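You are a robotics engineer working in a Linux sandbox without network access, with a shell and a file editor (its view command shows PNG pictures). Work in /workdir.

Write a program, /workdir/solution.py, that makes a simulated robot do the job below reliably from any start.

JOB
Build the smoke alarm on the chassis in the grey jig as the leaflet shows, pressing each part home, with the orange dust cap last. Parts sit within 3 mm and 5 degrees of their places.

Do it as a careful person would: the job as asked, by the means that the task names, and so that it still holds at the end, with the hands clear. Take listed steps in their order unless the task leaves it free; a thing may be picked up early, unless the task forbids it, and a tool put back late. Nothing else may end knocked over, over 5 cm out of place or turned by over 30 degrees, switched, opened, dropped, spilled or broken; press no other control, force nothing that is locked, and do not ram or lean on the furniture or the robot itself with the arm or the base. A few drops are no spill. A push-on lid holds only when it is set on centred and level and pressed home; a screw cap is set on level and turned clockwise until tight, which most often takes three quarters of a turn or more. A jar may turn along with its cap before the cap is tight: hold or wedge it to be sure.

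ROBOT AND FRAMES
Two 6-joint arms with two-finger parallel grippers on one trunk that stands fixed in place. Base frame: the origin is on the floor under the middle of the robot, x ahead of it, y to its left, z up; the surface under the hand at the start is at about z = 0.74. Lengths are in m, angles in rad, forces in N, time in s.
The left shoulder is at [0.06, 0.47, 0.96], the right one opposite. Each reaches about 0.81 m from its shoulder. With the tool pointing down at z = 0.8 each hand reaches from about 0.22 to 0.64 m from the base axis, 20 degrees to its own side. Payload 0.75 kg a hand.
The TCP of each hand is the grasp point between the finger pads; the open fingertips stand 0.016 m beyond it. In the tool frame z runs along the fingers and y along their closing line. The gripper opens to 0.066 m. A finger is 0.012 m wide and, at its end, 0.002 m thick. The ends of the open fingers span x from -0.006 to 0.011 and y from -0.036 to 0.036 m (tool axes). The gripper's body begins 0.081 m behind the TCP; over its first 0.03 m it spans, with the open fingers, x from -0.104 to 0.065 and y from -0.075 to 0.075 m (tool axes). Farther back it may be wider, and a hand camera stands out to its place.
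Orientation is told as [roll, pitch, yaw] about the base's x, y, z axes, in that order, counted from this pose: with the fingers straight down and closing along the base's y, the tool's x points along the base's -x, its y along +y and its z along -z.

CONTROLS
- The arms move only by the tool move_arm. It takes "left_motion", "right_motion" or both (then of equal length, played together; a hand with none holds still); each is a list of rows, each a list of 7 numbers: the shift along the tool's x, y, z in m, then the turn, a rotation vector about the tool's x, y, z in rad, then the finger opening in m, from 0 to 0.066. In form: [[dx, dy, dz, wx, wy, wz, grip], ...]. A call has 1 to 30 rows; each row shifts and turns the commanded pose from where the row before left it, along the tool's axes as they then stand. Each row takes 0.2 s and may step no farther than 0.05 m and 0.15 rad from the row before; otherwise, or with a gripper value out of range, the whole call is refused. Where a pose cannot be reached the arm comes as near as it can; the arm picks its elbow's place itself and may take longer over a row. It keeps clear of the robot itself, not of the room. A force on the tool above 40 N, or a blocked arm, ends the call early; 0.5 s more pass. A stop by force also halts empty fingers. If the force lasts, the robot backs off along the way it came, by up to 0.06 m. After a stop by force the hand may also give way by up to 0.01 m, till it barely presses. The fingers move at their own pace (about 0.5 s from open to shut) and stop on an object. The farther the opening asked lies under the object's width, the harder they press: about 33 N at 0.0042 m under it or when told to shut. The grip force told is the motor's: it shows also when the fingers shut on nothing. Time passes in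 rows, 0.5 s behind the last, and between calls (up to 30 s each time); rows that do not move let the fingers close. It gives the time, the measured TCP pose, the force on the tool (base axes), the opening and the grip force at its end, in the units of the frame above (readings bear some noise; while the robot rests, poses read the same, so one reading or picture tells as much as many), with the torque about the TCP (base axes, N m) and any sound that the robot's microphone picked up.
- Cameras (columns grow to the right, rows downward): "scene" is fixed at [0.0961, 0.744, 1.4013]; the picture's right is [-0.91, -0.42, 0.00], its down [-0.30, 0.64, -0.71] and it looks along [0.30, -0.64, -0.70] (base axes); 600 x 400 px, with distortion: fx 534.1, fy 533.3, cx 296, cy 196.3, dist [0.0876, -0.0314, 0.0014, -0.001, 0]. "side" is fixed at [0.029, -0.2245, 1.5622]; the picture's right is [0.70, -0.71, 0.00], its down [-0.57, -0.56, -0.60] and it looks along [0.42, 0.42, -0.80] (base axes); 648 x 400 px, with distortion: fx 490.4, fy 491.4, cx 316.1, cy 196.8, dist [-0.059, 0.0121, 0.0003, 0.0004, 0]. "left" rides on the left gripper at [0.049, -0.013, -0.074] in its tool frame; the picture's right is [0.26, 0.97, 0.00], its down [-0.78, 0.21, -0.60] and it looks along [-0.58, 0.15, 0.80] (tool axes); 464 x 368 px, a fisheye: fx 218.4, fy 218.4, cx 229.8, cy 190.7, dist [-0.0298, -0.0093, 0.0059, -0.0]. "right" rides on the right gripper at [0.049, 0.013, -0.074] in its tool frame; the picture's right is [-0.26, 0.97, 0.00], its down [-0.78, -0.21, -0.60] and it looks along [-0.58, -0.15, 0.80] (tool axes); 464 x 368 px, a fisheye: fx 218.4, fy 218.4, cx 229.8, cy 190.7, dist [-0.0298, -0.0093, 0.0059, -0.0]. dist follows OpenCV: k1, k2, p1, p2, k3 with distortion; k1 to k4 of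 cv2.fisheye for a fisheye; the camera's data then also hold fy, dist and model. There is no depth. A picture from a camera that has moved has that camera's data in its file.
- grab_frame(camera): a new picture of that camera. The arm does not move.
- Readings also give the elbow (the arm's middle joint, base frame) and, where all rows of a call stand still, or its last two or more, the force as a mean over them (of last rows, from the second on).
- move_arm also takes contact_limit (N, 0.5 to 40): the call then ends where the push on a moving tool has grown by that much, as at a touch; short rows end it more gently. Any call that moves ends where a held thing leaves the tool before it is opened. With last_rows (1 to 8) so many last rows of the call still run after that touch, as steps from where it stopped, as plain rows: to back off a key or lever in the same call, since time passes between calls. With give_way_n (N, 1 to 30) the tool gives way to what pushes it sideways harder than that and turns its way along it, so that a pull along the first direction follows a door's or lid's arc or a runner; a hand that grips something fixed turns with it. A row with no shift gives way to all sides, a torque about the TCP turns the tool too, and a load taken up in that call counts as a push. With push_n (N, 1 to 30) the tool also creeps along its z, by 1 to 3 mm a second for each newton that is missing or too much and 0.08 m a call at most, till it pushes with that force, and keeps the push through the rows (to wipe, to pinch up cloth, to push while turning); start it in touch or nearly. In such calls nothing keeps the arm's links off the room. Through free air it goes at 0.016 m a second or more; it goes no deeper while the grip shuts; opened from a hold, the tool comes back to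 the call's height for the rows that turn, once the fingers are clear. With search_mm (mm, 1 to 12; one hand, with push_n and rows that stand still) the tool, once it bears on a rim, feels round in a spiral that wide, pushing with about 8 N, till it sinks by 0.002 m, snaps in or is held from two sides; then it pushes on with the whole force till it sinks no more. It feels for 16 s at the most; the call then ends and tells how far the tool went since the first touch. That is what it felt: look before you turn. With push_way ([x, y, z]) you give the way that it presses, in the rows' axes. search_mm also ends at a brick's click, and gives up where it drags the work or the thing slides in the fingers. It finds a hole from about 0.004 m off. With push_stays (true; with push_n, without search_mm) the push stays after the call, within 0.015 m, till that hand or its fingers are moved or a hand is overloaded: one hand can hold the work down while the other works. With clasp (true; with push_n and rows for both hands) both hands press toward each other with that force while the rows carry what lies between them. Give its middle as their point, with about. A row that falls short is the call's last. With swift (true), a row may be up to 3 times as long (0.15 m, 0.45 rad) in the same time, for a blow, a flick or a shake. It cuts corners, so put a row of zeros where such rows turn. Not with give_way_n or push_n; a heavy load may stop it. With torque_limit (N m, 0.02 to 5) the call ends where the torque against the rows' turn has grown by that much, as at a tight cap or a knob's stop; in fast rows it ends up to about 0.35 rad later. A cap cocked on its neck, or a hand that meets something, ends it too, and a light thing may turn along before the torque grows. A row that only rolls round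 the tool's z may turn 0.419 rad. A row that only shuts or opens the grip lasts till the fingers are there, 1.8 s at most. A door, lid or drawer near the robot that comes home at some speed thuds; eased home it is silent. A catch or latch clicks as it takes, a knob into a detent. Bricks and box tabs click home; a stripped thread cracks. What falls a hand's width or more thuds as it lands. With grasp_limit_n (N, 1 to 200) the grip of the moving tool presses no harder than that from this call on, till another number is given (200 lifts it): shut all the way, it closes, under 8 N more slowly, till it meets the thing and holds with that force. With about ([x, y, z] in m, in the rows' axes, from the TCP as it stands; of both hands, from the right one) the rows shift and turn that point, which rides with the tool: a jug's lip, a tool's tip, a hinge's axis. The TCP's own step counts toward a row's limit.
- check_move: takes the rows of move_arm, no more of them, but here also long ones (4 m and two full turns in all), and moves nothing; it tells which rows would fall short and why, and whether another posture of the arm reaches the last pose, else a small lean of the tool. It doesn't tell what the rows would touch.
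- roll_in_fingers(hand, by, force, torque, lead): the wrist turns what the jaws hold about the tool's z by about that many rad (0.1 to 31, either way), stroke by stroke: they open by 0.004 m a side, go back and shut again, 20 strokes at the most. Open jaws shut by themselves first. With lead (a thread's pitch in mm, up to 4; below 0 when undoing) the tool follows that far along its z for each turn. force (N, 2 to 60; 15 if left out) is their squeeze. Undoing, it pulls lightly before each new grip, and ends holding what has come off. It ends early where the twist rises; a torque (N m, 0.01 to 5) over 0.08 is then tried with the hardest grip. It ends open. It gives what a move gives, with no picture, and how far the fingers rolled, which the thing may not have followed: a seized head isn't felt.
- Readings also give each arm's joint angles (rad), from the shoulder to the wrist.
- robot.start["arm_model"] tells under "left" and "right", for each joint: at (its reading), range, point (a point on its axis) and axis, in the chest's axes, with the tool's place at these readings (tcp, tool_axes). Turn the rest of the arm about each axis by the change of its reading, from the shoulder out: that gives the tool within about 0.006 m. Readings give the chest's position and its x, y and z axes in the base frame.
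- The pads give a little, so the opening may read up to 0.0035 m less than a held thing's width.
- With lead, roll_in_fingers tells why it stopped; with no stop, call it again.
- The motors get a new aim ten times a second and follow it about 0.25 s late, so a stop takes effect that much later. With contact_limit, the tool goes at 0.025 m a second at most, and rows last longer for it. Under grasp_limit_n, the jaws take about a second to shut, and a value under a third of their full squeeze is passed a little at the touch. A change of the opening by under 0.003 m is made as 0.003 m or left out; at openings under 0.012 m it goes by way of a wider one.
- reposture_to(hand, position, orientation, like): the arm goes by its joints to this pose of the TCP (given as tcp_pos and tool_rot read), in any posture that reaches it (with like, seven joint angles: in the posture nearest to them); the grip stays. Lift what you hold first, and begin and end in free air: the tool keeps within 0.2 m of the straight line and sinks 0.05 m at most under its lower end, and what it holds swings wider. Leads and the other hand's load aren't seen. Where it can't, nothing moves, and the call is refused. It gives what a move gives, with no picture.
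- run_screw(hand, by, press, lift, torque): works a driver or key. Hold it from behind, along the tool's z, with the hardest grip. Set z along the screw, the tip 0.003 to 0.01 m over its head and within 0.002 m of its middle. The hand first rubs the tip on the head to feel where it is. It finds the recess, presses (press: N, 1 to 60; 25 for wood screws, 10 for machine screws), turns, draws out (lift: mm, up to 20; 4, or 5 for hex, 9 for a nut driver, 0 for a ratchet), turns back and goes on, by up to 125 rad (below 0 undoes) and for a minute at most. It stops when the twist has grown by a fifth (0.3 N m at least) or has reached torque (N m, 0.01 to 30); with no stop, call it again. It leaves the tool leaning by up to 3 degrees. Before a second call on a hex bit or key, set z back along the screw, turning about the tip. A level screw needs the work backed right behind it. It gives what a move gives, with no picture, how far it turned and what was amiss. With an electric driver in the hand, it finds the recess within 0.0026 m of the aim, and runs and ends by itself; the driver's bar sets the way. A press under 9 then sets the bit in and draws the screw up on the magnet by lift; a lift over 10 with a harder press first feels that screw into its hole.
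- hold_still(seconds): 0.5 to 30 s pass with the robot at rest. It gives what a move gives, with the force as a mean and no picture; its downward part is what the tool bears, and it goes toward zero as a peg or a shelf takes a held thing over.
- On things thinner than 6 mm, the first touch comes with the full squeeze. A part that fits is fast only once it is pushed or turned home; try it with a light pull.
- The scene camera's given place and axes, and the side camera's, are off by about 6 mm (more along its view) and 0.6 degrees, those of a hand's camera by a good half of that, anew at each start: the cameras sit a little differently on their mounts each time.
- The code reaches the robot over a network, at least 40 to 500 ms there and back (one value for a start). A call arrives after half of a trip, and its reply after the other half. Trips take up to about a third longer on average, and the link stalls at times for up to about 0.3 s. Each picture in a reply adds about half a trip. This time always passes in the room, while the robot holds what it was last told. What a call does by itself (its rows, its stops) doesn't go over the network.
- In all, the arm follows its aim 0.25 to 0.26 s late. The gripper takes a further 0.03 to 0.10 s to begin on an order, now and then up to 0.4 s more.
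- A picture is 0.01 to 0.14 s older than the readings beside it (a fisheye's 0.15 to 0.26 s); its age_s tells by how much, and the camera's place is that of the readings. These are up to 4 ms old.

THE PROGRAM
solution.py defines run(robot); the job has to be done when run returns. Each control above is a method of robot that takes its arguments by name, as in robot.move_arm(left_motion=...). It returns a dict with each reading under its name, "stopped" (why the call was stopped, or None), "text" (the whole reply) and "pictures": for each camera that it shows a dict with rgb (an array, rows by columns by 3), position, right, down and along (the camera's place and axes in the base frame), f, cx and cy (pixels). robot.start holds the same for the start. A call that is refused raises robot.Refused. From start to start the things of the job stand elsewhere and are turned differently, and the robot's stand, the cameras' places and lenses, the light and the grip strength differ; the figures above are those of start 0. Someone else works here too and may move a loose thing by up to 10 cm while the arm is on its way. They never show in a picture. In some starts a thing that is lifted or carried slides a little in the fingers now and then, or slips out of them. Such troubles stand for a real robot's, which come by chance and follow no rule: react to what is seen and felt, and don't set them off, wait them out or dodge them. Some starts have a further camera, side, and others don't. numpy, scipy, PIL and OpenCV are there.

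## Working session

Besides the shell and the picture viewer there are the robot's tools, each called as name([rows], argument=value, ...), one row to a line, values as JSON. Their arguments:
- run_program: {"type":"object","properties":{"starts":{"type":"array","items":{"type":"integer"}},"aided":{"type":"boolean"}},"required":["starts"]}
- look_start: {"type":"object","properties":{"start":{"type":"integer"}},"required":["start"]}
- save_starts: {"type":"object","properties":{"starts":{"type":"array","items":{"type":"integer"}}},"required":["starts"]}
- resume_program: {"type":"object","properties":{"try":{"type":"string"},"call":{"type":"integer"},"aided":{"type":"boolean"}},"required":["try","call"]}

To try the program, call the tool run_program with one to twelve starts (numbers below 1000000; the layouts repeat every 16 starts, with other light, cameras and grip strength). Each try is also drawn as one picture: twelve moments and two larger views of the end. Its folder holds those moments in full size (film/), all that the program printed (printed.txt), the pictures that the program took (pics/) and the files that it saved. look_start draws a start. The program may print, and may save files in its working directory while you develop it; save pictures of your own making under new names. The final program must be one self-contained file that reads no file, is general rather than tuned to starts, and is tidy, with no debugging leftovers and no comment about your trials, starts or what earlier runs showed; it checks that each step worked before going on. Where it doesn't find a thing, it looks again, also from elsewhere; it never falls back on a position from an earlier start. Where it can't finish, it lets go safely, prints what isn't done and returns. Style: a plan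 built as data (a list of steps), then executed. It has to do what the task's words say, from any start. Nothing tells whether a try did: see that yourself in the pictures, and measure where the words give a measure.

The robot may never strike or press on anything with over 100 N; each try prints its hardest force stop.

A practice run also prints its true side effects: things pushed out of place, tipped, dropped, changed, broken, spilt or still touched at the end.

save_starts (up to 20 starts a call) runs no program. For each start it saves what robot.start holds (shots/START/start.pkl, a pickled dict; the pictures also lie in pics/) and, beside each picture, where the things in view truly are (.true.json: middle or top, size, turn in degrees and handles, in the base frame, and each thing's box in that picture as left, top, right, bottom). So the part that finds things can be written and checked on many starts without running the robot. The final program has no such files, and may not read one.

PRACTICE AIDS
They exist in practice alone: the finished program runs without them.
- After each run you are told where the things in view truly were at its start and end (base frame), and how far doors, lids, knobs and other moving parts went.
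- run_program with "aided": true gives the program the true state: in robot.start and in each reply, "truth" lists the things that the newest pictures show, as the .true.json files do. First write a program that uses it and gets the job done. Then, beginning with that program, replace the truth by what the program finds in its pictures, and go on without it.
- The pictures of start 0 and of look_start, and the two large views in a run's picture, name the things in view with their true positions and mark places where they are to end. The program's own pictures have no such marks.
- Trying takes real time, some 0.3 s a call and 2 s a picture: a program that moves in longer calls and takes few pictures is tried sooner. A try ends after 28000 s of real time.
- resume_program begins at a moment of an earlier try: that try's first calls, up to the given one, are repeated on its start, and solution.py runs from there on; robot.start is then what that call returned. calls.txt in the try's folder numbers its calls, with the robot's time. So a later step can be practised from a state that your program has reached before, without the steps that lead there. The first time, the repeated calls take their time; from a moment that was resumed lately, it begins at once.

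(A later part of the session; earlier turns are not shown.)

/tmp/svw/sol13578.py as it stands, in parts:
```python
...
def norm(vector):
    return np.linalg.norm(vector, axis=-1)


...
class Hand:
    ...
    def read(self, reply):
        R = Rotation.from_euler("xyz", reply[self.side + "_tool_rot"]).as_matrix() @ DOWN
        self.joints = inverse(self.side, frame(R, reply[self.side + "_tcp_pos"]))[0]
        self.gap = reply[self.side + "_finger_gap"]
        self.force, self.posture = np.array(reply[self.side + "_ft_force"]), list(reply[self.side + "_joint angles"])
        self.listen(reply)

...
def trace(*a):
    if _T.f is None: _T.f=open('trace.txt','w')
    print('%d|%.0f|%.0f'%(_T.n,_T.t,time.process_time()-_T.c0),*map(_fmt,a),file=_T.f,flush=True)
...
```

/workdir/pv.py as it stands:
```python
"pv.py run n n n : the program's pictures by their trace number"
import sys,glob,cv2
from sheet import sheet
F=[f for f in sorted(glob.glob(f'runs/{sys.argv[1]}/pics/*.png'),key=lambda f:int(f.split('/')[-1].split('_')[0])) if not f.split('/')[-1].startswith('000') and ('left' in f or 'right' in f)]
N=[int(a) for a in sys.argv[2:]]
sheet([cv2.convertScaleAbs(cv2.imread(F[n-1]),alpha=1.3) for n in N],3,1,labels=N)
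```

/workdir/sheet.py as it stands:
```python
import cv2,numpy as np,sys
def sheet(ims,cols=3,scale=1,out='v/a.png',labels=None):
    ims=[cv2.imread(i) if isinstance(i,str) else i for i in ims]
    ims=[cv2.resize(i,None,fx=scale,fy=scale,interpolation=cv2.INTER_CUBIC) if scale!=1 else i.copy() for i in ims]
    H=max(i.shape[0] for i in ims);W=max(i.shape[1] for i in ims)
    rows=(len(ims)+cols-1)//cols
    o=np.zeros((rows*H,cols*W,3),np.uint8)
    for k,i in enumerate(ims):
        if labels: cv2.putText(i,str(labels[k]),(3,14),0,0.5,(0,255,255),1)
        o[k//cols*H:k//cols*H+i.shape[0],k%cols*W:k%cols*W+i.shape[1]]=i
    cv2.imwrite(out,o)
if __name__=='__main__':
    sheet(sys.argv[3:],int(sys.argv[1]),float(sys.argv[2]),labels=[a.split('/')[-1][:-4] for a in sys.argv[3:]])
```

```bash
cd /workdir && sed -n '1070,1262p' runs/031_start62/trace.txt | grep -v "creep\| mv " | cut -c1-200 | head -120
```

```text
166|1039|129 press 13 [0.5 0.5 12.2]
167|1040|130   fit 167 chassis  px 1.9 e 0.84 c 0.91 d [0.4 -0.1 -0.3] [0.4 0.1 0.2]
167|1040|130   fit 167 circuit board  px 0.75 e 0.72 c 0.96 d [-0.4 0.1 0.3] [-0.1 0 0.4]
167|1040|130 DEPTH [0.91 -0.22 -1.13] True
167|1040|130   truth cell [520 70 30] -86 88 est-truth [1.2 0.6 -0.1] z axis [1 -0 -0.02]
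167|1045|130 DONE cell True
167|1045|130 TRUTH cell [520 70 31] -85 89 est-truth [0.3 0.8 0.1] z axis [1 -0 -0.01]
168|1054|130   recognise horn [[0.87 0.79] [0.5 0.35] [0.5 0.35]]
169|1060|131   fit 169 horn  px 10.11 e 0.88 c 0.88 d [-1 -1.7 -9.9] [6.2 -4.4 -0.1]
169|1060|131   fit 168 horn  px 4.08 e 0.91 c 0.97 d [-0.5 -0.2 3.3] [-1.6 1.4 -0]
169|1060|131   fit 169 horn  px 4.16 e 0.88 c 0.87 d [-1.2 -1.6 -5.3] [4.4 -2.8 0.4]
169|1060|131 ENDS horn False [21.61 18.83] 2
169|1060|131 rest horn [0.74 1.99] 2.05 [-3.29 0.22 0]
169|1060|131 TRUTH horn [532 -154 13] -166 0 est-truth [-0.9 0.1 -6] z axis [-0 -0 1]
169|1060|131 plan horn right cost 3.69 1.78 via False
170|1066|131   fit 170 horn  px 3.97 e 0.94 c 0.98 d [0.3 -0.4 4.2] [1.3 0.9 -0.7]
171|1069|132   fit 171 horn  px 3.39 e 0.94 c 0.98 d [-1.4 0.6 2.9] [1.3 1.9 -0.2]
171|1080|132     rebase [-2.25 1.94 -3.4 2.23 2.32 -7.19]
172|1080|132   fit 172 horn  px 3.41 e 0.92 c 0.98 d [-0.8 1.2 2.4] [1.2 1.5 4.1]
172|1089|132 gripped 14.6 hand in part [0.69 0.28 6.67] [-0.69 -0.28 1.83] lean 22.19
173|1089|132   fit 173 horn held px 2.17 e 0.92 c 0.96 d [-0.6 -0.4 1.1] [0.8 1.8 0]
174|1092|132   fit 174 horn held px 3.02 e 0.94 c 0.97 d [-1.7 1.2 1.7] [1.3 0.8 -0]
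174|1092|132 in hand [-0.32 -0.56 -2.79] [-0.39 -0 -0.92] 14.6
174|1092|132   truth horn [532 -153 43] -166 1 est-truth [0.4 -1.2 -4.2] z axis [0.01 -0.01 1]
174|1092|132 fitting cost 7.39 lean 22.14
175|1096|132   fit 175 chassis  px 3.23 e 0.87 c 0.94 d [-0.2 -0.6 -1.5] [0.4 0.4 0.2]
175|1096|133   fit 175 circuit board  px 1.04 e 0.8 c 0.96 d [-0.3 -0.7 0.4] [-0.1 -0.2 0]
175|1096|133 OFFSET [0.79 -1.72 28.2] 0.75 False
175|1096|133   truth horn [518 6 59] -91 1 est-truth [2.6 2 -1.5] z axis [0 0.02 1]
175|1096|133   fit 175 horn held px 4.16 e 0.9 c 0.93 d [-0.8 -0.6 0.9] [-1.3 0.8 -0]
175|1096|133 SLID? 0.45 0.9
176|1099|133   fit 176 chassis  px 2.22 e 0.83 c 0.94 d [-0.3 0.2 -0.7] [0.3 0.3 0.3]
176|1099|134   fit 176 circuit board  px 0.89 e 0.75 c 0.97 d [-0.9 -1.6 1.3] [-0.3 -0 -0.2]
176|1099|134 OFFSET [-1.84 -1.34 11.46] 0.13 False
176|1099|134   truth horn [516 6 43] -91 1 est-truth [2 2.3 -2.3] z axis [0.01 0.01 1]
176|1099|134 DESCEND [0 0 0]
177|1102|134   fit 177 chassis  px 1.69 e 0.84 c 0.94 d [0 0.3 -0.7] [0.3 0.1 0.2]
177|1102|134   fit 177 circuit board  px 0.78 e 0.78 c 0.97 d [-0.8 -1.6 1.2] [-0.1 0.2 -0.4]
177|1102|134 OFFSET [-2.48 -2.07 10.25] 0.39 False
177|1102|134   truth horn [515 5 42] -91 1 est-truth [2.4 2.6 -2.6] z axis [0.01 0.01 1]
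178|1105|134   fit 178 chassis  px 1.71 e 0.82 c 0.95 d [-0.1 0.3 -0.1] [0.2 -0 0.2]
178|1105|134   fit 178 circuit board  px 0.74 e 0.75 c 0.97 d [-0.9 -1.6 1.3] [0.1 0.1 -0.2]
178|1105|135 OFFSET [-0.5 -0.42 11.08] 0.29 False
178|1105|135   truth horn [517 7 42] -91 1 est-truth [2.4 2.2 -1.7] z axis [0.01 0 1]
179|1108|135   fit 179 chassis  px 1.7 e 0.83 c 0.95 d [0.1 0.3 -0.8] [0.1 0 0.1]
179|1108|135   fit 179 circuit board  px 0.72 e 0.76 c 0.97 d [-0.8 -1.5 1.3] [-0.1 0.1 0]
179|1108|135 OFFSET [-0.18 -0.46 8.3] 0.3 False
179|1108|135   truth horn [517 6 40] -91 1 est-truth [2.7 3.2 -2.5] z axis [0.01 0 1]
180|1111|135   fit 180 chassis  px 1.69 e 0.83 c 0.95 d [-0.1 0.5 -0.2] [0.1 0 0.1]
180|1111|135   fit 180 circuit board  px 0.7 e 0.75 c 0.97 d [-0.9 -1.6 1.5] [-0.3 0.1 -0.2]
180|1111|135 OFFSET [0.6 0.1 7.27] 0.52 False
180|1111|135   truth horn [518 7 39] -91 1 est-truth [2.4 2.7 -2.5] z axis [0 -0 1]
181|1114|135   fit 181 chassis  px 1.65 e 0.83 c 0.95 d [0 0.4 -0.6] [0 0.1 0.1]
181|1114|136   fit 181 circuit board  px 0.69 e 0.77 c 0.97 d [-0.8 -1.6 1.2] [-0.2 0.1 -0.3]
181|1114|136 OFFSET [0.56 -0.1 6.26] 0.48 False
181|1114|136   truth horn [518 7 38] -91 1 est-truth [2.4 2.5 -2.6] z axis [0 0 1]
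182|1118|136   fit 182 chassis  px 1.72 e 0.81 c 0.95 d [0.1 0.3 -0.6] [0.1 0 0.2]
182|1118|136   fit 182 circuit board  px 0.68 e 0.82 c 0.98 d [-0.8 -1.5 1.2] [0.1 0.4 -0.2]
182|1118|136 OFFSET [-0.49 -0.43 3.51] 0.33 False
182|1118|136   truth horn [517 6 35] -91 1 est-truth [2.4 3.1 -2.3] z axis [0.01 -0 1]
183|1121|136   fit 183 chassis  px 1.68 e 0.79 c 0.95 d [0.1 0.6 -1] [0.1 -0 0.2]
183|1121|137   fit 183 circuit board  px 0.67 e 0.8 c 0.98 d [-0.9 -1.7 1.3] [0.6 0.3 -0.2]
183|1121|137 OFFSET [-0.56 -0.77 1.55] 0.17 False
183|1121|137   truth horn [517 6 33] -91 1 est-truth [2.3 2.8 -2.3] z axis [0.01 0 1]
184|1124|137   fit 184 chassis  px 1.66 e 0.8 c 0.95 d [0.2 0.6 -0.7] [0 0 0.3]
184|1124|137   fit 184 circuit board  px 0.66 e 0.79 c 0.98 d [-0.9 -1.8 1.3] [0.6 0.4 -0.3]
184|1124|137 OFFSET [-0.31 -0.5 1.57] 0.23 False
184|1124|137   truth horn [517 6 33] -91 1 est-truth [2.6 3.1 -2.3] z axis [0.01 0 1]
185|1128|137   fit 185 chassis  px 1.66 e 0.79 c 0.95 d [-0.1 0.5 -0.4] [-0.1 0.1 0.2]
185|1128|138   fit 185 circuit board  px 0.66 e 0.78 c 0.98 d [-1 -1.6 1.3] [0 0.4 -0.2]
185|1128|138 OFFSET [0.09 -0.16 1.51] 0.36 False
185|1128|138   truth horn [517 7 33] -91 1 est-truth [3 2.4 -2.4] z axis [0.01 -0 1]
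186|1131|138   fit 186 chassis  px 1.75 e 0.81 c 0.95 d [0.1 0.8 -0.5] [-0.1 -0 0.1]
186|1131|138   fit 186 circuit board  px 0.66 e 0.81 c 0.98 d [-1 -1.7 1.5] [0.2 0.6 -0.2]
186|1131|138 OFFSET [1.48 0.9 0.89] 0.81 False
186|1131|138   truth horn [519 8 33] -91 1 est-truth [2.3 2.4 -3] z axis [-0 -0 1]
187|1134|138   fit 187 chassis  px 1.72 e 0.79 c 0.94 d [-0.2 0.2 -0.4] [0.3 -0.5 0.4]
187|1134|139   fit 187 circuit board  px 0.66 e 0.81 c 0.98 d [-1.4 -2.4 1.8] [0.9 0.1 -0.3]
187|1134|139 OFFSET [0.36 -0.33 1.48] 0.32 False
187|1134|139   truth horn [518 7 33] -91 1 est-truth [2.3 1.2 -2.4] z axis [0.01 0 1]
188|1138|139   fit 188 chassis  px 1.72 e 0.81 c 0.95 d [-0 0.5 -0.3] [0.1 -0.4 0.3]
188|1138|139   fit 188 circuit board  px 0.66 e 0.83 c 0.98 d [-1.2 -2 1.6] [0.4 0.3 -0.2]
188|1138|139 OFFSET [0.59 -0.09 1.33] 0.25 False
188|1138|139   truth horn [518 7 33] -91 1 est-truth [2.5 2.5 -2.6] z axis [0.01 0 1]
188|1138|139     rebase [-1.37 4.88 1.34 -2.12 0.26 3.96]
189|1140|139   fit 189 chassis  px 1.68 e 0.8 c 0.94 d [-0 0.1 -0.4] [0.1 -0.3 0.3]
189|1140|140   fit 189 circuit board  px 0.65 e 0.82 c 0.98 d [-1.3 -2.1 1.5] [0.4 0.2 -0.3]
189|1140|140 OFFSET [0.3 -0.4 1.57] 0.26 False
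189|1140|140   truth horn [518 6 33] -91 1 est-truth [2.2 2.2 -2.4] z axis [0.01 0.01 1]
189|1144|140 press 13 [4.8 4.7 16]
190|1145|140   fit 190 chassis  px 1.72 e 0.8 c 0.95 d [-0.2 0.6 -0.5] [-0.1 -0.3 0.2]
190|1145|140   fit 190 circuit board  px 0.65 e 0.82 c 0.98 d [-1.2 -1.7 1.3] [0.2 0.3 -0.3]
190|1145|140 DEPTH [0.27 -0.66 1.8] False
190|1145|140   truth horn [517 6 33] -91 1 est-truth [3.2 2.9 -2.1] z axis [0.01 0 1]
190|1149|140 press 20 [7 7.2 22.2]
191|1150|141   fit 191 chassis  px 1.72 e 0.78 c 0.94 d [-0.3 0.1 -0.4] [-0.1 -0.3 0.2]
191|1150|141   fit 191 circuit board  px 0.65 e 0.75 c 0.97 d [-1.3 -2.2 1.6] [-0.6 0.5 -0.5]
191|1150|141 DEPTH [-0.7 -1.33 1.27] False
191|1150|141   truth horn [517 6 35] -91 1 est-truth [2.3 2.2 -4.7] z axis [0.02 0 1]
191|1154|141 press 27 [10.9 11.5 29.6]
192|1155|141   fit 192 chassis  px 1.69 e 0.76 c 0.94 d [-0.6 -0.1 -1] [-0.2 -0.2 0.1]
192|1155|142   fit 192 circuit board  px 0.65 e 0.73 c 0.97 d [-1.4 -2.2 1.8] [-1.2 0.6 -0.5]
192|1155|142 DEPTH [-0.24 -1.06 0.36] False
192|1155|142   truth horn [517 6 34] -91 1 est-truth [2.8 2.4 -4.6] z axis [0.02 -0 1]
193|1163|142   fit 193 chassis  px 1.96 e 0.89 c 0.94 d [0.7 0.3 -0.2] [-0.2 -0.3 -0.2]
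193|1163|142   fit 193 circuit board  px 0.7 e 0.78 c 0.96 d [-0.4 -0.4 0.3] [-0 -0.4 -0.1]
193|1163|142   fit 193 horn  px 3.86 e 0.36 c 0.69 d [0 -0.2 -0.2] [-0.3 -0 0]
194|1166|142   fit 194 chassis  px 1.44 e 0.89 c 0.94 d [0.3 0.2 -0.2] [-0.1 -0.2 -0.2]
194|1166|142   fit 194 circuit board  px 0.69 e 0.8 c 0.96 d [-0.6 -0.6 0.8] [0.1 -0.3 -0.2]
194|1166|143   recognise horn [[0.11 0.05] [0.49 0.33] [0.13 0.06] [0.23 0.12]]
194|1166|143   fit 194 horn  px 3.83 e 0.33 c 0.68 d [0.1 -0.1 -0] [0.1 0.6 -0]
195|1176|144   fit 195 chassis  px 2.88 e 0.87 c 0.88 d [0.2 0.5 -0.8] [0.4 -0.6 -0.2]
195|1176|144   fit 195 circuit board  px 1.01 e 0.79 c 0.92 d [0.1 -0.1 -0.4] [-0.5 0.1 0.2]
195|1176|144   fit 195 horn  px 10.4 e 0.47 c 0.81 d [1 0.7 -1.6] [-0.3 0.2 1]
196|1179|144   fit 196 chassis  px 1.85 e 0.87 c 0.89 d [-0.4 0.2 -0.5] [0.4 -0.4 -0.2]
196|1179|144   fit 196 circuit board  px 0.87 e 0.78 c 0.93 d [0.2 -0.5 0.6] [-0.4 -0.1 0.1]
196|1179|145   recognise horn [[0 0] [0 0] [0.01 0] [0 0]]
196|1179|145   fit 196 horn  px 9.5 e 0.48 c 0.84 d [1.3 0.9 -2.1] [-0.6 0.2 2.4]
197|1188|145   fit 197 chassis  px 2.73 e 0.86 c 0.93 d [-0.1 0.7 -0.9] [-0 -0.2 0]
197|1188|145   fit 197 circuit board  px 0.82 e 0.78 c 0.97 d [-1.1 -0.8 1.3] [-0.4 -0.2 0]
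```

```bash
cd /workdir && cat t61.py | head -50; for p in horn; do python t61.py 'runs/031_*' $p | cut -c1-230; done
```

```text
"for each insertion: estimated and true offsets before and after each push"
import re,glob,sys,numpy as np
num=lambda s:np.array([float(x) for x in s.split()])
f=lambda v:'['+' '.join('%.1f'%x for x in v)+']'
for d in sorted(glob.glob(sys.argv[1])):
    L=open(d+'/trace.txt').read().split('\n'); cur=None
    for i,l in enumerate(L):
        if 'fitting cost' in l: lean=l.split()[-1]
        if ' DESCEND' in l: cur=[]; 
        if cur is None: continue
        if (' OFFSET' in l or ' DEPTH' in l) and 'truth' in L[i+1]:
            o=num(re.search(r'\[(.*?)\]',l)[1]); t=re.search(r'truth (.*?) \[(.*?)\] (\S+) (\S+) est-truth \[(.*?)\]',L[i+1]); name=t[1]
            s='%s/%s t%s%s'%(f(o),f(o-num(t[5])),t[4],' SNAP' if 'True' in l else '')
            if ' OFFSET' in l: cur=[l.split('|')[0]+' '+s]
            else: cur.append(s)
        if ' press ' in l and cur: cur.append('P'+l.split()[2])
        if ' seek ' in l and cur: cur.append('S')
        if ' mv ' in l and cur:
            if sys.argv[2] in name: print(d[-2:],'L'+lean.split('.')[0],' '.join(cur))
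            cur=None
58 L27 198 [0.6 -0.9 2.4]/[0.8 0.3 0.9] t1 P13 [0.2 -0.8 1.3]/[0.7 0.3 -0.1] t1 SNAP
60 L29 175 [1.0 -0.1 -0.2]/[0.1 -1.6 2.4] t12 P13 [1.5 0.7 -1.4]/[0.1 -0.6 1.3] t7 P20 [0.9 0.5 -4.0]/[1.1 0.4 -0.7] t3 SNAP
61 L7 169 [0.3 -0.0 1.6]/[1.2 -0.2 0.9] t1 P13 [0.2 0.2 0.0]/[0.2 -0.2 -0.1] t1 SNAP
62 L22 189 [0.3 -0.4 1.6]/[-1.9 -2.6 4.0] t1 P13 [0.3 -0.7 1.8]/[-2.9 -3.6 3.9] t1 P20 [-0.7 -1.3 1.3]/[-3.0 -3.5 6.0] t1 P27 [-0.2 -1.1 0.4]/[-3.0 -3.5 5.0] t1
66 L14 170 [1.2 0.1 0.2]/[1.0 -0.0 0.9] t3 P13 [1.1 -0.3 -1.5]/[1.0 0.1 -0.2] t3 SNAP
67 L8 183 [-0.1 -0.2 1.0]/[-1.4 -0.3 1.8] t0 P13 [0.3 -0.2 -0.4]/[-1.5 -0.4 0.8] t0 SNAP
68 L11 197 [1.1 0.7 1.0]/[1.3 0.4 0.3] t1 P13 [0.5 0.1 -0.1]/[0.2 0.3 -0.6] t1 SNAP
69 L4 182 [1.0 -0.4 0.2]/[0.8 -0.5 0.7] t1 P13 [0.7 -0.2 -1.0]/[0.7 -0.5 -0.3] t1 SNAP
70 L8 169 [0.7 -0.2 0.5]/[-0.8 0.7 0.5] t1 P13 [0.3 0.1 -0.4]/[0.2 -0.2 0.5] t0 SNAP
71 L12 197 [0.9 -0.5 0.4]/[-0.3 0.3 0.8] t1 P13 [1.4 -0.6 0.5]/[-0.3 -0.8 1.7] t1 P20 [1.7 -0.6 -0.2]/[-0.2 0.3 0.7] t1 P27 [1.6 -0.6 -0.1]/[0.8 -0.7 0.8] t1
72 L12 229 [0.6 0.6 0.2]/[-1.0 0.7 0.4] t1 P13 [0.6 0.2 0.2]/[-1.0 -0.3 0.4] t1 P20 [0.8 0.3 -1.0]/[-1.0 -0.3 -0.6] t1 SNAP
73 L7 189 [1.1 0.7 1.4]/[1.4 -0.2 0.7] t1 P13 [0.9 0.7 -0.2]/[1.3 0.8 0.6] t1 SNAP
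```

```bash
cd /workdir && grep -h " rest " runs/031_*/trace.txt | grep -E "\[[0-9.]+ [0-9.]+\]" | cut -c1-120 | head -70; sed -n '1489,1520p' runs/031_start62/trace.txt | grep -v "creep\| mv " | cut -c1-200
```

```text
25|114|23 fixture board rest 0.27 [719 249] 87
146|893|126 rest cell [5.21 0.97] 5.72 [1.03 -1.79 0]
278|1600|193 rest light pipe [7.28 0.8] 8.96 [0.02 -0.04 0]
308|1739|202 rest test plunger [2.04 0.25] 4.44 [0 -0 0]
25|113|24 fixture board rest 0.28 [545 471] 34
154|797|117 rest horn [57.64 54.96] 5 [-34.24 3.35 0]
225|1078|152 rest insect screen [44.53 41.17] 4.64 [-9.34 -3.24 0]
257|1288|168 rest light pipe [0.15 1.51] 1.43 [-0.01 0.04 0]
25|117|23 fixture board rest 0.8 [329 271] 90
205|1037|141 rest insect screen [6.21 0.69] 4.89 [-0.56 0.93 0]
226|1128|151 rest light pipe [0.02 0.67] 0.95 [-0.01 0 0]
25|117|23 fixture board rest 0.29 [281 129] 92
134|868|115 rest cell [8.38 0.77] 7.67 [0.63 -1.39 0]
169|1060|131 rest horn [0.74 1.99] 2.05 [-3.29 0.22 0]
25|99|23 fixture board rest 0.63 [273 121] 90
89|497|91 rest blue emitter [128.06 125.45] 3.97 [-42.17 10.12 0]
173|900|132 rest smoke chamber [7.57 0.75] 6.48 [1.6 -0.57 0]
202|1004|145 rest insect screen [9.77 0.39] 6.53 [0.75 0.86 0]
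224|1102|157 rest light pipe [0.15 0.53] 2.09 [0 0 0]
25|114|24 fixture board rest 0.78 [327 271] 91
52|272|73 rest yellow sensor [6.31 0.94] 7.31 [-3.42 1.88 0]
186|952|136 rest smoke chamber [10.22 1.12] 7.17 [-0.09 1.69 0]
229|1116|158 rest insect screen [9.71 0.12] 6.41 [0.33 0.33 0]
256|1219|171 rest light pipe [1.19 0.02] 5.25 [0 0.01 0]
25|120|22 fixture board rest 0.53 [331 71] 94
138|852|130 rest cell [7.3 0.2] 7.01 [0.5 -0.12 0]
333|1966|208 rest light pipe [2.62 0.19] 8.18 [0 0.01 0]
158|966|120 rest horn [3.39 0.27] 4.87 [-1.07 -1.18 0]
185|1091|136 rest smoke chamber [9.45 1.07] 7.1 [-0.21 1.61 0]
233|1342|159 rest light pipe [1.66 0.24] 4.35 [0.02 -0 0]
260|1479|171 rest test plunger [3.91 0.07] 6.73 [-0.07 -0.05 0]
25|99|23 fixture board rest 0.76 [281 225] 90
49|248|72 rest yellow sensor [3.66 0.17] 5.98 [-1.53 -0.24 0]
127|656|109 rest cell [9.66 1.8] 8.19 [-2.02 0.01 0]
306|1566|193 rest light pipe [0.08 2.21] 0.95 [-0.01 -0.01 0]
336|1670|202 rest test plunger [2.59 0.01] 5.6 [-0.01 0 0]
25|101|24 fixture board rest 0.34 [233 251] 125
156|875|128 rest cell [9.28 1.2] 8.1 [0.42 -1.88 0]
206|1088|153 rest smoke chamber [20.54 9.03] 7.87 [-4.39 -2.49 0]
263|1347|179 rest light pipe [3.41 0.2] 7.88 [0.01 0.02 0]
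25|109|24 fixture board rest 0.59 [325 75] 90
284|1488|199 rest light pipe [2.15 0.01] 5.64 [0.01 -0 0]
25|105|22 fixture board rest 0.8 [323 71] 89
166|939|135 rest horn [4.04 1.55] 4.21 [4.32 -2.07 0]
241|1232|171 rest light pipe [0.15 0.31] 2.45 [0.01 -0 0]
274|1654|202   recognise horn [[0.86 0.19] [0.87 0.2] [0.78 0.11] [0.9 0.37]]
275|1658|203   fit 275 horn  px 7.03 e 0.58 c 0.86 d [3.2 0.6 -8.5] [-17.6 -11.1 -12.6]
275|1658|203   fit 274 horn  px 4.38 e 0.94 c 0.89 d [0.4 -5.1 5.1] [-8.4 -3.5 2.7]
275|1658|203   fit 275 horn  px 3.51 e 0.65 c 0.72 d [0.8 0.5 -0.2] [-17.3 -10.6 -6]
276|1664|203   fit 276 horn  px 4.07 e 0.95 c 0.88 d [-2.4 2.2 7.3] [-1.5 -7.1 -16.6]
277|1670|203   fit 277 horn  px 4.15 e 0.77 c 0.9 d [2.7 -2.2 1.7] [-13.3 -2.3 5.4]
277|1670|204 ENDS horn True [-7.35 6.94] 4
277|1670|204 rest horn [167.72] 19.95 [-20.29 -15.28 0]
277|1670|204 TRUTH horn [523 12 32] -74 53 est-truth [87.1 364.6 -4.1] z axis [0.54 -0.72 -0.43]
277|1670|207 plan horn left cost 24 0.48 via [377 273 748]
278|1678|208   fit 278 horn  px 5.62 e 0.67 c 0.8 d [-5.7 14.8 -0.3] [-0.1 0.9 -1.3]
279|1681|208   fit 279 horn  px 3.6 e 0.77 c 0.72 d [-0.8 3 2.3] [-2.3 -0.9 -1.4]
280|1689|208   fit 280 horn  px 3.17 e 0.68 c 0.7 d [-0.8 0.8 5] [-3.6 -2.2 -0.9]
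```

```bash
cd /workdir && cat > t66.py <<'EOF'
"proof of the first view in each accepted examine, with the error"
import re,glob,sys,collections,numpy as np
out=collections.defaultdict(list)
for pat in sys.argv[1:]:
  for d in sorted(glob.glob(pat)):
    L=open(d+'/trace.txt').read().split('\n'); last={}
    for i,l in enumerate(L):
        m=re.search(r'recognise (.*?) \[(.*)\]',l)
        if m:
            v=re.findall(r'\[([-\d.]+) ([-\d.]+)\]',m[2]); last[m[1]]=max([float(b) for a,b in v] or [0])
        m=re.search(r' TRUTH (.*?) \[(.*?)\] (\S+) (\S+) est-truth \[(.*?)\]',l)
        if m and 'DONE' not in L[i-1] and m[1] in last:
            e=np.linalg.norm([float(x) for x in m[5].split()])
            out[m[1]].append((last[m[1]],round(e),d[5:8]+d[-2:]+':'+l.split('|')[0]))
for k,v in out.items():
    v.sort(); print(k,len(v),'median',v[len(v)//2][0],v[:7], 'far',[x for x in v if x[1]>12])
EOF
python t66.py 'runs/031_*' 'runs/030_*' 'runs/029_*'; sed -n '/^class Fit/,/^class Matcher/p' src/b_vision.py
```

```text
circuit board 50 median 0.76 [(0.46, 0, '02946:48'), (0.47, 0, '02950:46'), (0.51, 1, '02956:49'), (0.55, 0, '02943:49'), (0.55, 1, '02955:48'), (0.56, 1, '02945:44'), (0.56, 1, '02948:48')] far []
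yellow sensor 79 median 0.8 [(0.13, 1, '03169:69'), (0.44, 1, '03168:276'), (0.44, 1, '03168:65'), (0.58, 1, '03171:82'), (0.6, 1, '02954:65'), (0.67, 2, '03167:68'), (0.7, 1, '03172:146')] far []
blue emitter 81 median 0.8 [(0.26, 1, '02946:134'), (0.49, 1, '02955:169'), (0.63, 2, '02949:95'), (0.64, 1, '02954:91'), (0.65, 1, '02955:139'), (0.67, 1, '02943:94'), (0.67, 2, '02950:130')] far []
cell 32 median 0.72 [(0.52, 1, '03171:156'), (0.53, 1, '03161:116'), (0.58, 3, '03167:130'), (0.61, 0, '02955:194'), (0.64, 0, '03166:129'), (0.66, 3, '03162:134'), (0.67, 1, '02949:136')] far []
horn 54 median 0.61 [(0.37, 375, '03162:277'), (0.46, 1, '02945:140'), (0.46, 2, '03161:137'), (0.5, 1, '02956:258'), (0.53, 1, '03172:178'), (0.54, 2, '02956:190'), (0.55, 0, '02947:153')] far [(0.37, 375, '03162:277'), (0.83, 14, '02946:217')]
smoke chamber 50 median 0.89 [(0.32, 23, '02942:262'), (0.34, 9, '02955:301'), (0.35, 22, '02942:255'), (0.38, 24, '02942:265'), (0.4, 22, '02942:270'), (0.42, 7, '02954:245'), (0.47, 1, '02945:270')] far [(0.32, 23, '02942:262'), (0.35, 22, '02942:255'), (0.38, 24, '02942:265'), (0.4, 22, '02942:270'), (0.48, 125, '02942:280'), (0.5, 70, '02942:318'), (0.58, 80, '02942:345'), (0.75, 78, '02942:289'), (0.93, 80, '02942:337'), (0.95, 81, '02942:329')]
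insect screen 52 median 0.61 [(0.01, 0, '03170:304'), (0.02, 3, '02945:312'), (0.04, 3, '03172:282'), (0.07, 3, '03158:257'), (0.09, 4, '03158:253'), (0.13, 2, '03160:255'), (0.14, 1, '02950:254')] far []
light pipe 61 median 0.5 [(0.36, 6, '03160:257'), (0.36, 13, '03160:278'), (0.36, 13, '03160:279'), (0.37, 6, '02947:222'), (0.37, 13, '02947:246'), (0.37, 13, '02947:247'), (0.39, 2, '02949:243')] far [(0.36, 13, '03160:278'), (0.36, 13, '03160:279'), (0.37, 13, '02947:246'), (0.37, 13, '02947:247'), (0.39, 13, '02949:265'), (0.39, 13, '02949:266'), (0.4, 13, '03161:249'), (0.4, 13, '03161:250'), (0.46, 13, '02954:347'), (0.46, 13, '02954:348'), (0.46, 13, '02955:394'), (0.46, 13, '02955:395'), (0.46, 13, '03167:276'), (0.46, 13, '03167:277'), (0.47, 13, '02950:312'), (0.47, 13, '02950:313'), (0.48, 13, '03170:333'), (0.48, 13, '03170:334'), (0.5, 13, '03158:305'), (0.5, 13, '03158:306'), (0.61, 13, '02956:361'), (0.61, 13, '02956:362'), (0.61, 13, '03166:246'), (0.61, 13, '03166:247'), (0.62, 13, '03173:263'), (0.62, 13, '03173:264'), (0.65, 13, '03169:257'), (0.65, 13, '03169:258'), (0.66, 13, '02943:255'), (0.66, 13, '02943:256'), (0.72, 13, '03168:354'), (0.72, 13, '03168:355'), (0.75, 13, '03172:308'), (0.75, 13, '03172:309'), (0.8, 13, '03171:281'), (0.8, 13, '03171:282')]
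test plunger 68 median 0.89 [(0.59, 2, '03169:260'), (0.79, 2, '02950:315'), (0.79, 12, '02950:341'), (0.79, 12, '02950:342'), (0.79, 12, '02950:343'), (0.81, 1, '03166:249'), (0.81, 12, '03166:274')] far [(0.92, 13, '03161:279'), (0.92, 13, '03161:280')]
cover 63 median 0.79 [(0.67, 1, '02956:399'), (0.68, 2, '03172:338'), (0.7, 2, '03173:293'), (0.71, 1, '03168:381'), (0.71, 1, '03168:409'), (0.72, 1, '03172:346'), (0.72, 1, '03172:370')] far []
dust cap 28 median 0.76 [(0.67, 3, '03173:328'), (0.7, 1, '02947:341'), (0.7, 1, '03170:389'), (0.7, 1, '03170:407'), (0.71, 1, '03158:387'), (0.71, 1, '03158:411'), (0.71, 2, '02947:314')] far []
class Fit:
    """A model's pose in a camera's frame, what the picture tells of it, and how well it matches."""
    pose: np.ndarray
    information: np.ndarray = field(default_factory=lambda: np.zeros((6, 6)))
    edges: float = 0.0
    colour: float = 0.0
    outline: float = 0.0
    hue: float = 0.0
    spill: float = 0.0
    pull: np.ndarray = None

    @property
    def score(self):
        return max(self.edges, 0) * max(self.colour, 0)

    @property
    def proof(self):
        """A stricter score, for telling what a thing is."""
        return self.score * self.outline * self.hue * max(np.exp(-(self.spill / 0.06) ** 2), 0.3)


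class Matcher:
```

```bash
cd /workdir && python pv.py 031_start62 193 194 195 196 197 274
```

```text
(no output)
```

View /workdir/v/a.png

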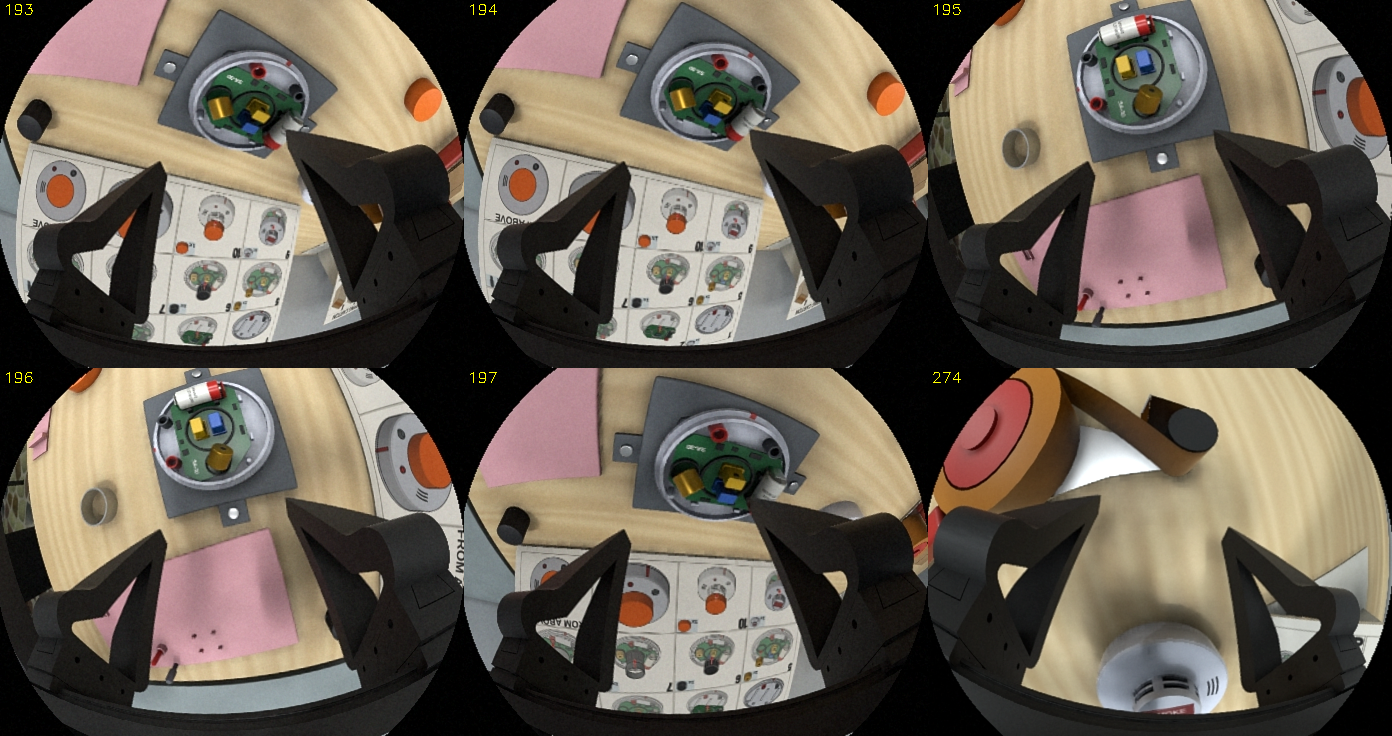

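```bash
cd /workdir && cat rp.py; sed -n '/^def trace_fit/,/^def /p' src/*.py x0.py | head -40; cat x0.py | head -70; ls runs/031_start62
```

```text
"offline replay of logged fits"
import sys,pickle,glob,json,types,os
sys.path.insert(0,'/workdir/src')
import builtins; builtins.trace=builtins.trace_fit=lambda *a,**k:None
from j_fitter import *
import c_models
np.set_printoptions(precision=2,suppress=True,sign=' ',linewidth=170)
KINDS={k.name:k for k in vars(c_models).values() if isinstance(k,Kind)}
class Run:
    def __init__(s,name):
        s.name=name; s.fits=pickle.load(open(f'runs/{name}/fits.pkl','rb'))
        s.F=[f for f in sorted(glob.glob(f'runs/{name}/pics/*.png'),key=lambda f:int(f.split('/')[-1].split('_')[0])) if not f.split('/')[-1].startswith('000') and ('left' in f or 'right' in f)]
    def view(s,f):
        p=s.F[f['n']-1]; j=json.load(open(p[:-4]+'.json')); j['rgb']=cv2.imread(p)[:,:,::-1].copy(); v=View(j); v.stated=f['camera']; v.fingers=finger_solids(f['gap']); return v
    def matcher(s,f,solids=None,pose=None,margin=16,swap={}):
        v=s.view(f); k=KINDS[f['name']]
        bodies=[(swap.get(n) or KINDS[n].solids[int(n in('parts holder','board rest')):],P) for n,P in f['others']]+[(v.fingers,f['fingers'])]
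        return Matcher(v,solids or k.solids,k.middle,f['pose'] if pose is None else pose,bodies,margin,UP if k.round else None)
def overlay(m,pose,z=3):
    P=100*m.paint(m.drawn(pose),2,0.2)**(1/GAMMA)
    return cv2.resize(np.clip(np.hstack([m.real,P])[:,:,::-1]*1.3,0,255).astype(np.uint8),None,fx=z,fy=z,interpolation=cv2.INTER_CUBIC)
class FakeHand:
    def __init__(s,cam,fp): s.c=cam; s.fingers=types.SimpleNamespace(pose=fp); s.held=None
    def camera(s,j=None,e=None): return s.c
def raw_view(R,n):
    "a view by picture number, with the camera corrected as in the nearest fit of that hand"
    p=R.F[n-1]; side='left' if 'left' in p else 'right'
    def stated(p):
        j=json.load(open(p[:-4]+'.json')); j['rgb']=cv2.imread(p)[:,:,::-1].copy(); return View(j)
    f=min((f for f in R.fits if f['side']==side),key=lambda f:abs(f['n']-n)); v=stated(p)
    cam=v.stated@inv(stated(R.F[f['n']-1]).stated)@f['camera']
    v.hand=FakeHand(cam,f['fingers']); v.joints=None; v.fingers=finger_solids(OPEN); return v
def thing(kind,pose=None):
    t=Thing(Belief(),kind); t.pose=pose
    if kind in(HOLDER,REST): t.solids=t.solids[1:]
    return t
def stack(ims,cols=2):
    rows=[]
    for k in range(0,len(ims),cols):
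        r=ims[k:k+cols]; h=max(i.shape[0] for i in r); rows.append(np.hstack([np.pad(i,((0,h-i.shape[0]+4),(0,8),(0,0))) for i in r]))
    w=max(i.shape[1] for i in rows)
    cv2.imwrite('v/a.png',np.vstack([np.pad(i,((0,0),(0,w-i.shape[1]),(0,0))) for i in rows]))
NAMES={BOARD:'small circuit board',SENSOR:'yellow light sensor',EMITTER:'blue light emitter',CELL:'lithium cell',HORN:'brass horn',CHAMBER:'smoke chamber',SCREEN:'insect screen',PIPE:'red light pipe',PLUNGER:'test plunger',COVER:'alarm cover',CAP:'orange dust cap',CHASSIS:'alarm chassis'}
class Spy:
    "keeps the truth that comes with replies"
    def __init__(s,robot): s.r=robot; s.start=robot.start; s.truth={}; s.note(robot.start); s.Refused=robot.Refused
    def note(s,r):
        for t in r.get('truth') or []: s.truth[t['name']]=t
        return r
    def __getattr__(s,k): return lambda **kw: s.note(getattr(s.r,k)(**kw))
NAMES[HOLDER]='pink parts holder'; NAMES[REST]='pink board rest'
def trace_truth(job,part):
    T=job.hands[0].robot.truth; t=T.get(NAMES[part.kind]); c=T.get('alarm chassis'); P=part.world_pose(); mid=apply(P,part.kind.middle)
    if not(t and c): return trace('est',part.name,(mid-TABLE*UP)/MM,P[:3,2])
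    off=job.base.pose[:3,3]-c['centre']; off[2]=0
    trace('  truth' if part.holder else 'TRUTH',part.name,(np.array(t['centre'])-TABLE*UP)/MM,t['yaw'],t['tilt'],'est-truth',((mid-off-t['centre'])/MM).round(1),'z axis',P[:3,2])
def trace_survey(job,views):
    pack=lambda v:dict(side=v.hand.side,rgb=v.rgb,joints=v.joints,gap=OPEN,stated=v.stated); R=job.hands[0].robot
    pickle.dump(dict(start={k:v for k,v in R.start.items() if k!='truth'},views=[pack(v) for v in views],extra=[],hands={h.side:(h.errors,h.mount,h.fingers.pose) for h in job.hands},cov=job.belief.covariance,base=job.base.pose,truth=R.truth),open('survey.pkl','wb'))
COVERS=[(0.559, 0.332), (0.501, 0.235), (0.454, 0.165), (0.464, 0.299), (0.505, 0.164), (0.475, 0.271), (0.423, 0.304), (0.52, 0.26), (0.577, 0.119), (0.522, 0.134), (0.59, 0.214), (0.547, 0.242), (0.544, 0.36), (0.528, 0.314), (0.563, 0.219), (0.503, 0.245)]
SUB={}
def dev_plan(job,plan):
    t=job.hands[0].robot.truth.get('alarm cover')
    if not t: return plan
    lay=int(norm(np.array(COVERS)-t['centre'][:2]).argmin())
    return [plan[i] for i in SUB.get(lay,range(len(plan)))]
class Cap(BaseException): pass
def dev_fit(job):
    fit=job.fit; adv=job.advance; n0=[0]
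    def advance(step):
        if _T.n>650 or _T.n-n0[0]>170: raise Cap()
        adv(step)
    job.advance=advance
    def f(step):
        n0[0]=_T.n; t0=_T.t
        try:
            try: fit(step)
            except Cap: raise Setback('dev cap')
        except Setback as e:
            trace_end()
            if not SUB: raise
            print('FAILED',step.kind.name,e); job.withdraw()
        print('%s %d/%.0f'%(step.kind.name.split()[-1][:4],_T.n-n0[0],_T.t-t0),end='; ')
        trace_end()
    return f
calls.txt
film
film.png
fits
fits.pkl
moves.pkl
pics
printed.txt
solution.py
survey.pkl
trace.txt
```

```bash
cd /workdir && sed -n '/^class Matcher/,$p' src/b_vision.py
```

```text
class Matcher:
    """Fits one model to a picture, with other models in front of it and behind it."""

    def __init__(self, view, solids, middle, pose, others, margin, axis):
        self.view, self.solids, self.middle, self.axis = view, solids, middle, axis
        self.points = points_of(solids)
        window = view.lens.window(apply(pose, self.points), margin)
        self.visible = (window is not None and min(window[2] - window[0], window[3] - window[1]) > 12
                        and view.lens.clear[window[1]:window[3], window[0]:window[2]].any())
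        if self.visible:
            fine = 1 if (window[2] - window[0]) * (window[3] - window[1]) > 22000 else 2
            self.behind = Canvas(view, window, fine).draw(others)
            self.first = len(self.behind.colours)
            self.real = self.behind.crop(view.rgb).astype(np.float32)
            self.light = linear(self.real)
            self.valid = self.behind.crop(view.lens.clear)
            self.inside = cv2.erode(self.valid.astype(np.uint8), np.ones((7, 7)), borderValue=0) > 0

    def drawn(self, pose):
        return Canvas(self.view, self.behind.window, self.behind.fine, self.behind).draw([(self.solids, pose)])

    def backdrop(self, cover, reach):
        """The picture with everything that is modelled painted over from its surroundings."""
        free = (cv2.dilate(cover, disc(reach - 1)) < 0.03) & self.valid
        weight = free.astype(np.float32)
        kept = self.real * weight[..., None]
        mean = kept.sum((0, 1)) / weight.sum() if free.any() else self.real.mean((0, 1))
        sigma = 1 + 0.6 * reach
        filled = (blur(kept, sigma) + 1e-4 * mean) / (blur(weight, sigma) + 1e-4)[..., None]
        return np.where(free[..., None], self.real, filled)

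    def paint(self, canvas, reach, freedom):
        """The light that the picture should show, with each face's colour adapted to it."""
        cover = canvas.cover()
        self.ground = self.backdrop(cover, reach)
        ground = self.ground * (1 - cover)[..., None]
        rest = (self.real - ground) * self.valid[..., None]
        colours = canvas.dyed(np.median(self.ground[self.valid], 0))
        image = canvas.image(colours) * self.valid[..., None]
        gain = (rest * image).sum((0, 1)) / ((image * image).sum((0, 1)) + 1e-3)
        gain = np.clip(np.clip(gain, 0.85 * gain.mean(), 1.15 * gain.mean()), 0.5, 1.7)
        self.nominal = colours = colours * gain
        image *= gain
        faces, shade = canvas.sample(canvas.face).ravel(), (canvas.sample(canvas.shade) * self.valid).ravel()
        area = np.bincount(faces, shade * shade, len(colours))[:, None]
        for again in (True, False):
            missing = blur(rest - image, SHARPNESS).reshape(-1, 3)
            pull = np.stack([np.bincount(faces, channel * shade, len(colours)) for channel in missing.T], 1)
            change = (pull + (self.nominal - colours) / freedom) / (area + 1 / freedom)
            colours = np.clip(colours + change, 0, 400).astype(np.float32)
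            colours[0] = 0
            if again:
                image = canvas.image(colours) * self.valid[..., None]
        self.adapted = colours
        return self.lit(canvas)

    def lit(self, canvas):
        light = linear(self.ground) * (1 - canvas.cover())[..., None] + canvas.light(self.adapted)
        return np.where(self.valid[..., None], np.maximum(light, 0), self.light)

    def slide(self, pose, reach):
        """Shifts the model across the picture to where it matches best."""
        lens = self.view.lens
        window = lens.window(apply(pose, self.points), 6)
        if window is None:
            return pose, 0.0
        canvas = Canvas(self.view, window, 1).draw([(self.solids, pose)])
        shown = (canvas.face > 0) & canvas.crop(lens.clear)
        if shown.sum() < 10:
            return pose, 0.0
        x0, y0, x1, y1 = self.behind.window
        hidden = self.behind.sample(self.behind.depth) < np.median(canvas.depth[shown]) - 0.01
        usable = cv2.erode((self.valid & ~hidden).astype(np.uint8), np.ones((5, 5)))
        if not usable.any():
            return pose, 0.0
        ground = np.median(self.real[usable > 0], 0)
        picture = np.zeros((lens.size[1] + 2 * reach, lens.size[0] + 2 * reach, 3), np.float32)
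        picture[y0 + reach:y1 + reach, x0 + reach:x1 + reach] = (
            band(np.where(usable[..., None] > 0, self.real, ground), 1.0) * usable[..., None])
        picture = picture[window[1]:window[3] + 2 * reach, window[0]:window[2] + 2 * reach]
        near = cv2.dilate(shown.astype(np.float32), np.ones((7, 7)))
        model = canvas.image(canvas.dyed(ground)) + ground * (1 - canvas.cover())[..., None]
        model = band(model, 1.0) * near[..., None]
        power = (model * model).sum() + 1e-3
        energy = np.maximum(cv2.matchTemplate((picture * picture).sum(-1), near, cv2.TM_CCORR), 0)
        match = cv2.matchTemplate(picture, model, cv2.TM_CCORR) / np.sqrt(power * (energy + 0.1 * power))
        best = np.array(np.unravel_index(match.argmax(), match.shape)[::-1]) - reach
        pixel = np.argwhere(shown).mean(0)[::-1] + window[:2]
        before, after = lens.unproject(np.array([pixel, pixel + best]))
        return shifted(pose, (after - before) * np.median(canvas.depth[shown])), float(match.max())

    def in_front(self, canvas, reach):
        """The pixels that have the model as the nearest thing within reach, and the model's depth there."""
        depth, mine = canvas.sample(canvas.depth), canvas.sample(canvas.face) >= self.first
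        own, other = (cv2.erode(np.where(mask, depth, 9).astype(np.float32), disc(reach)) for mask in (mine, ~mine))
        return own < other, np.where(mine & (depth < own + 0.004), depth, own)

    def align(self, pose, expected, covariance, levels):
        """Moves the model until its edges lie on those of the picture."""
        lens, fit = self.view.lens, Fit(pose)
        corner, prior, pivot = self.behind.window[:2], np.linalg.inv(covariance), apply(expected, self.middle)
        levels, repeats = list(levels), 6
        while levels:
            sigma, reach, freedom = levels[0]
            start = pose
            canvas = self.drawn(start)
            model, real = contrast(self.paint(canvas, reach, freedom), sigma), contrast(self.light, sigma)
            gx, gy, strength = slopes(model)
            foreign = slopes(contrast(self.lit(self.behind), sigma))[2] * (1 - canvas.cover(self.first)) ** 2
            front, depth = self.in_front(canvas, 2 + 1.3 * sigma)
            v, u = np.nonzero(front & self.inside & (strength > (1 + sigma) ** -2 + 4 * foreign))
            if len(u) < 12:
                return Fit(pose)
            stride = max(1, len(u) // 3000)
            v, u = v[::stride], u[::stride]
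            X = (lens.rays(1)[:, v + corner[1], u + corner[0]] * depth[v, u]).T.astype(float)
            flow = lens.flow(X, pivot)
            if self.axis is not None:
                axis = start[:3, :3] @ self.axis
                flow[..., 3:] -= (flow[..., 3:] @ axis)[..., None] * axis
            J = gx[v, u][:, :, None] * flow[:, None, 0] + gy[v, u][:, :, None] * flow[:, None, 1]
            wanted = model[v, u]
            for _ in range(6):
                pixels = (lens.project(apply(pose @ inv(start), X)) - corner).astype(np.float32)
                seen = cv2.remap(real, pixels[:, :1], pixels[:, 1:], cv2.INTER_LINEAR, None, cv2.BORDER_REPLICATE)[:, 0]
                error = ((seen - wanted) ** 2).sum(1)
                noise = np.median(error) + 1
                weight = stride / (1 + error / (4 * noise + 0.5 * strength[v, u])) / (13 * noise * (1 + sigma) ** 2)
                weighted = (J * weight[:, None, None]).reshape(-1, 6).T
                information = weighted @ J.reshape(-1, 6)
                pull = weighted @ (wanted - seen).ravel() - prior @ step_to(pose, expected, pivot)
                step = np.linalg.solve(information + prior, pull)
                pose = moved(pose, step, pivot)
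                if np.abs(flow[::10] @ step).max() < 0.03:
                    break
            fit = Fit(pose, information, likeness(seen, wanted))
            if repeats and np.percentile(norm(pixels - np.c_[u, v]), 90) > 0.2 + 0.6 * sigma:
                repeats -= 1
            else:
                levels.pop(0)
        fit.outline, (fit.colour, fit.hue) = self.outline_match(canvas), self.colour_match(canvas)
        return fit

    def compare(self, pose, rival):
        """How strongly the picture speaks for the pose against its rival, and how strongly it could at best."""
        canvases = self.drawn(pose), self.drawn(rival)
        self.paint(canvases[0], 2, 0.002)
        a, b, seen = (band(tone(image), 0.8) - band(tone(image), 3) for image in [
            *(c.image(self.adapted) + self.ground * (1 - c.cover())[..., None] for c in canvases), self.real])
        return np.array([2 * ((seen - (a + b) / 2) * (a - b)).sum(), ((a - b) ** 2).sum()])

    def spill(self, pose):
        """The share of a ring round the model into which its colour runs on, as that of a line or of a larger thing."""
        canvas, tones = self.drawn(pose), tone(self.real)
        cover = canvas.cover(self.first)
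        mine = (cover > 0.5) & self.valid
        size = np.sqrt(mine.sum())
        ring = ((cv2.dilate(cover, disc(5 + 0.17 * size)) > 0.5) & self.valid
                & (cv2.dilate(canvas.cover(), disc(2 + 0.05 * size)) < 0.03))
        if not (mine.any() and ring.any()):
            return 0.0
        own, ground = np.median(tones[mine], 0), np.median(tones[ring], 0)
        return (norm(tones[ring] - own) < 0.3 * norm(own - ground)).mean()

    def outline_match(self, canvas):
        """The share of the model's free outline along which the picture has an edge."""
        nx, ny, steep = slopes(np.dstack([canvas.cover(self.first)] * 3))
        gx, gy, strength = slopes(tone(blur(self.real, 0.7)))
        along = 3 * ((gx * nx + gy * ny) ** 2).sum(-1) / (steep + 1e-6) / (strength + 0.025 ** 2)
        weight = steep * self.inside * self.in_front(canvas, 2)[0]
        return float((along * weight).sum() / (weight.sum() + 1e-6))

    def colour_match(self, canvas):
        """How well the model's own colours explain what differs from a picture without it, and how well its hues do."""
        mine = (canvas.cover(self.first) > 0.5) & self.valid
        if not mine.any():
            return 0.0, 0.0
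        without = self.behind.image(self.adapted) + self.ground * (1 - self.behind.cover())[..., None]
        model = canvas.image(self.nominal) + self.ground * (1 - canvas.cover())[..., None]
        seen, wanted = (self.real - without)[mine], (model - without)[mine]
        strength = min(1.0, 1.5 * np.linalg.norm(seen) / (np.linalg.norm(wanted) + 1e-6))
        a, b = (np.maximum(blur(image, 1.0)[mine], 0) + 10 for image in (self.real, model))
        off_hue = norm(a / norm(a)[:, None] - b / norm(b)[:, None]).mean()
        return likeness(seen, wanted) * strength, float(np.exp(-(off_hue / 0.3) ** 2))


def tone(image):
    return np.log(image.astype(np.float32) + 25)


def likeness(a, b):
    return float((a * b).sum() / np.sqrt((a * a).sum() * (b * b).sum() + 1e-6))
```

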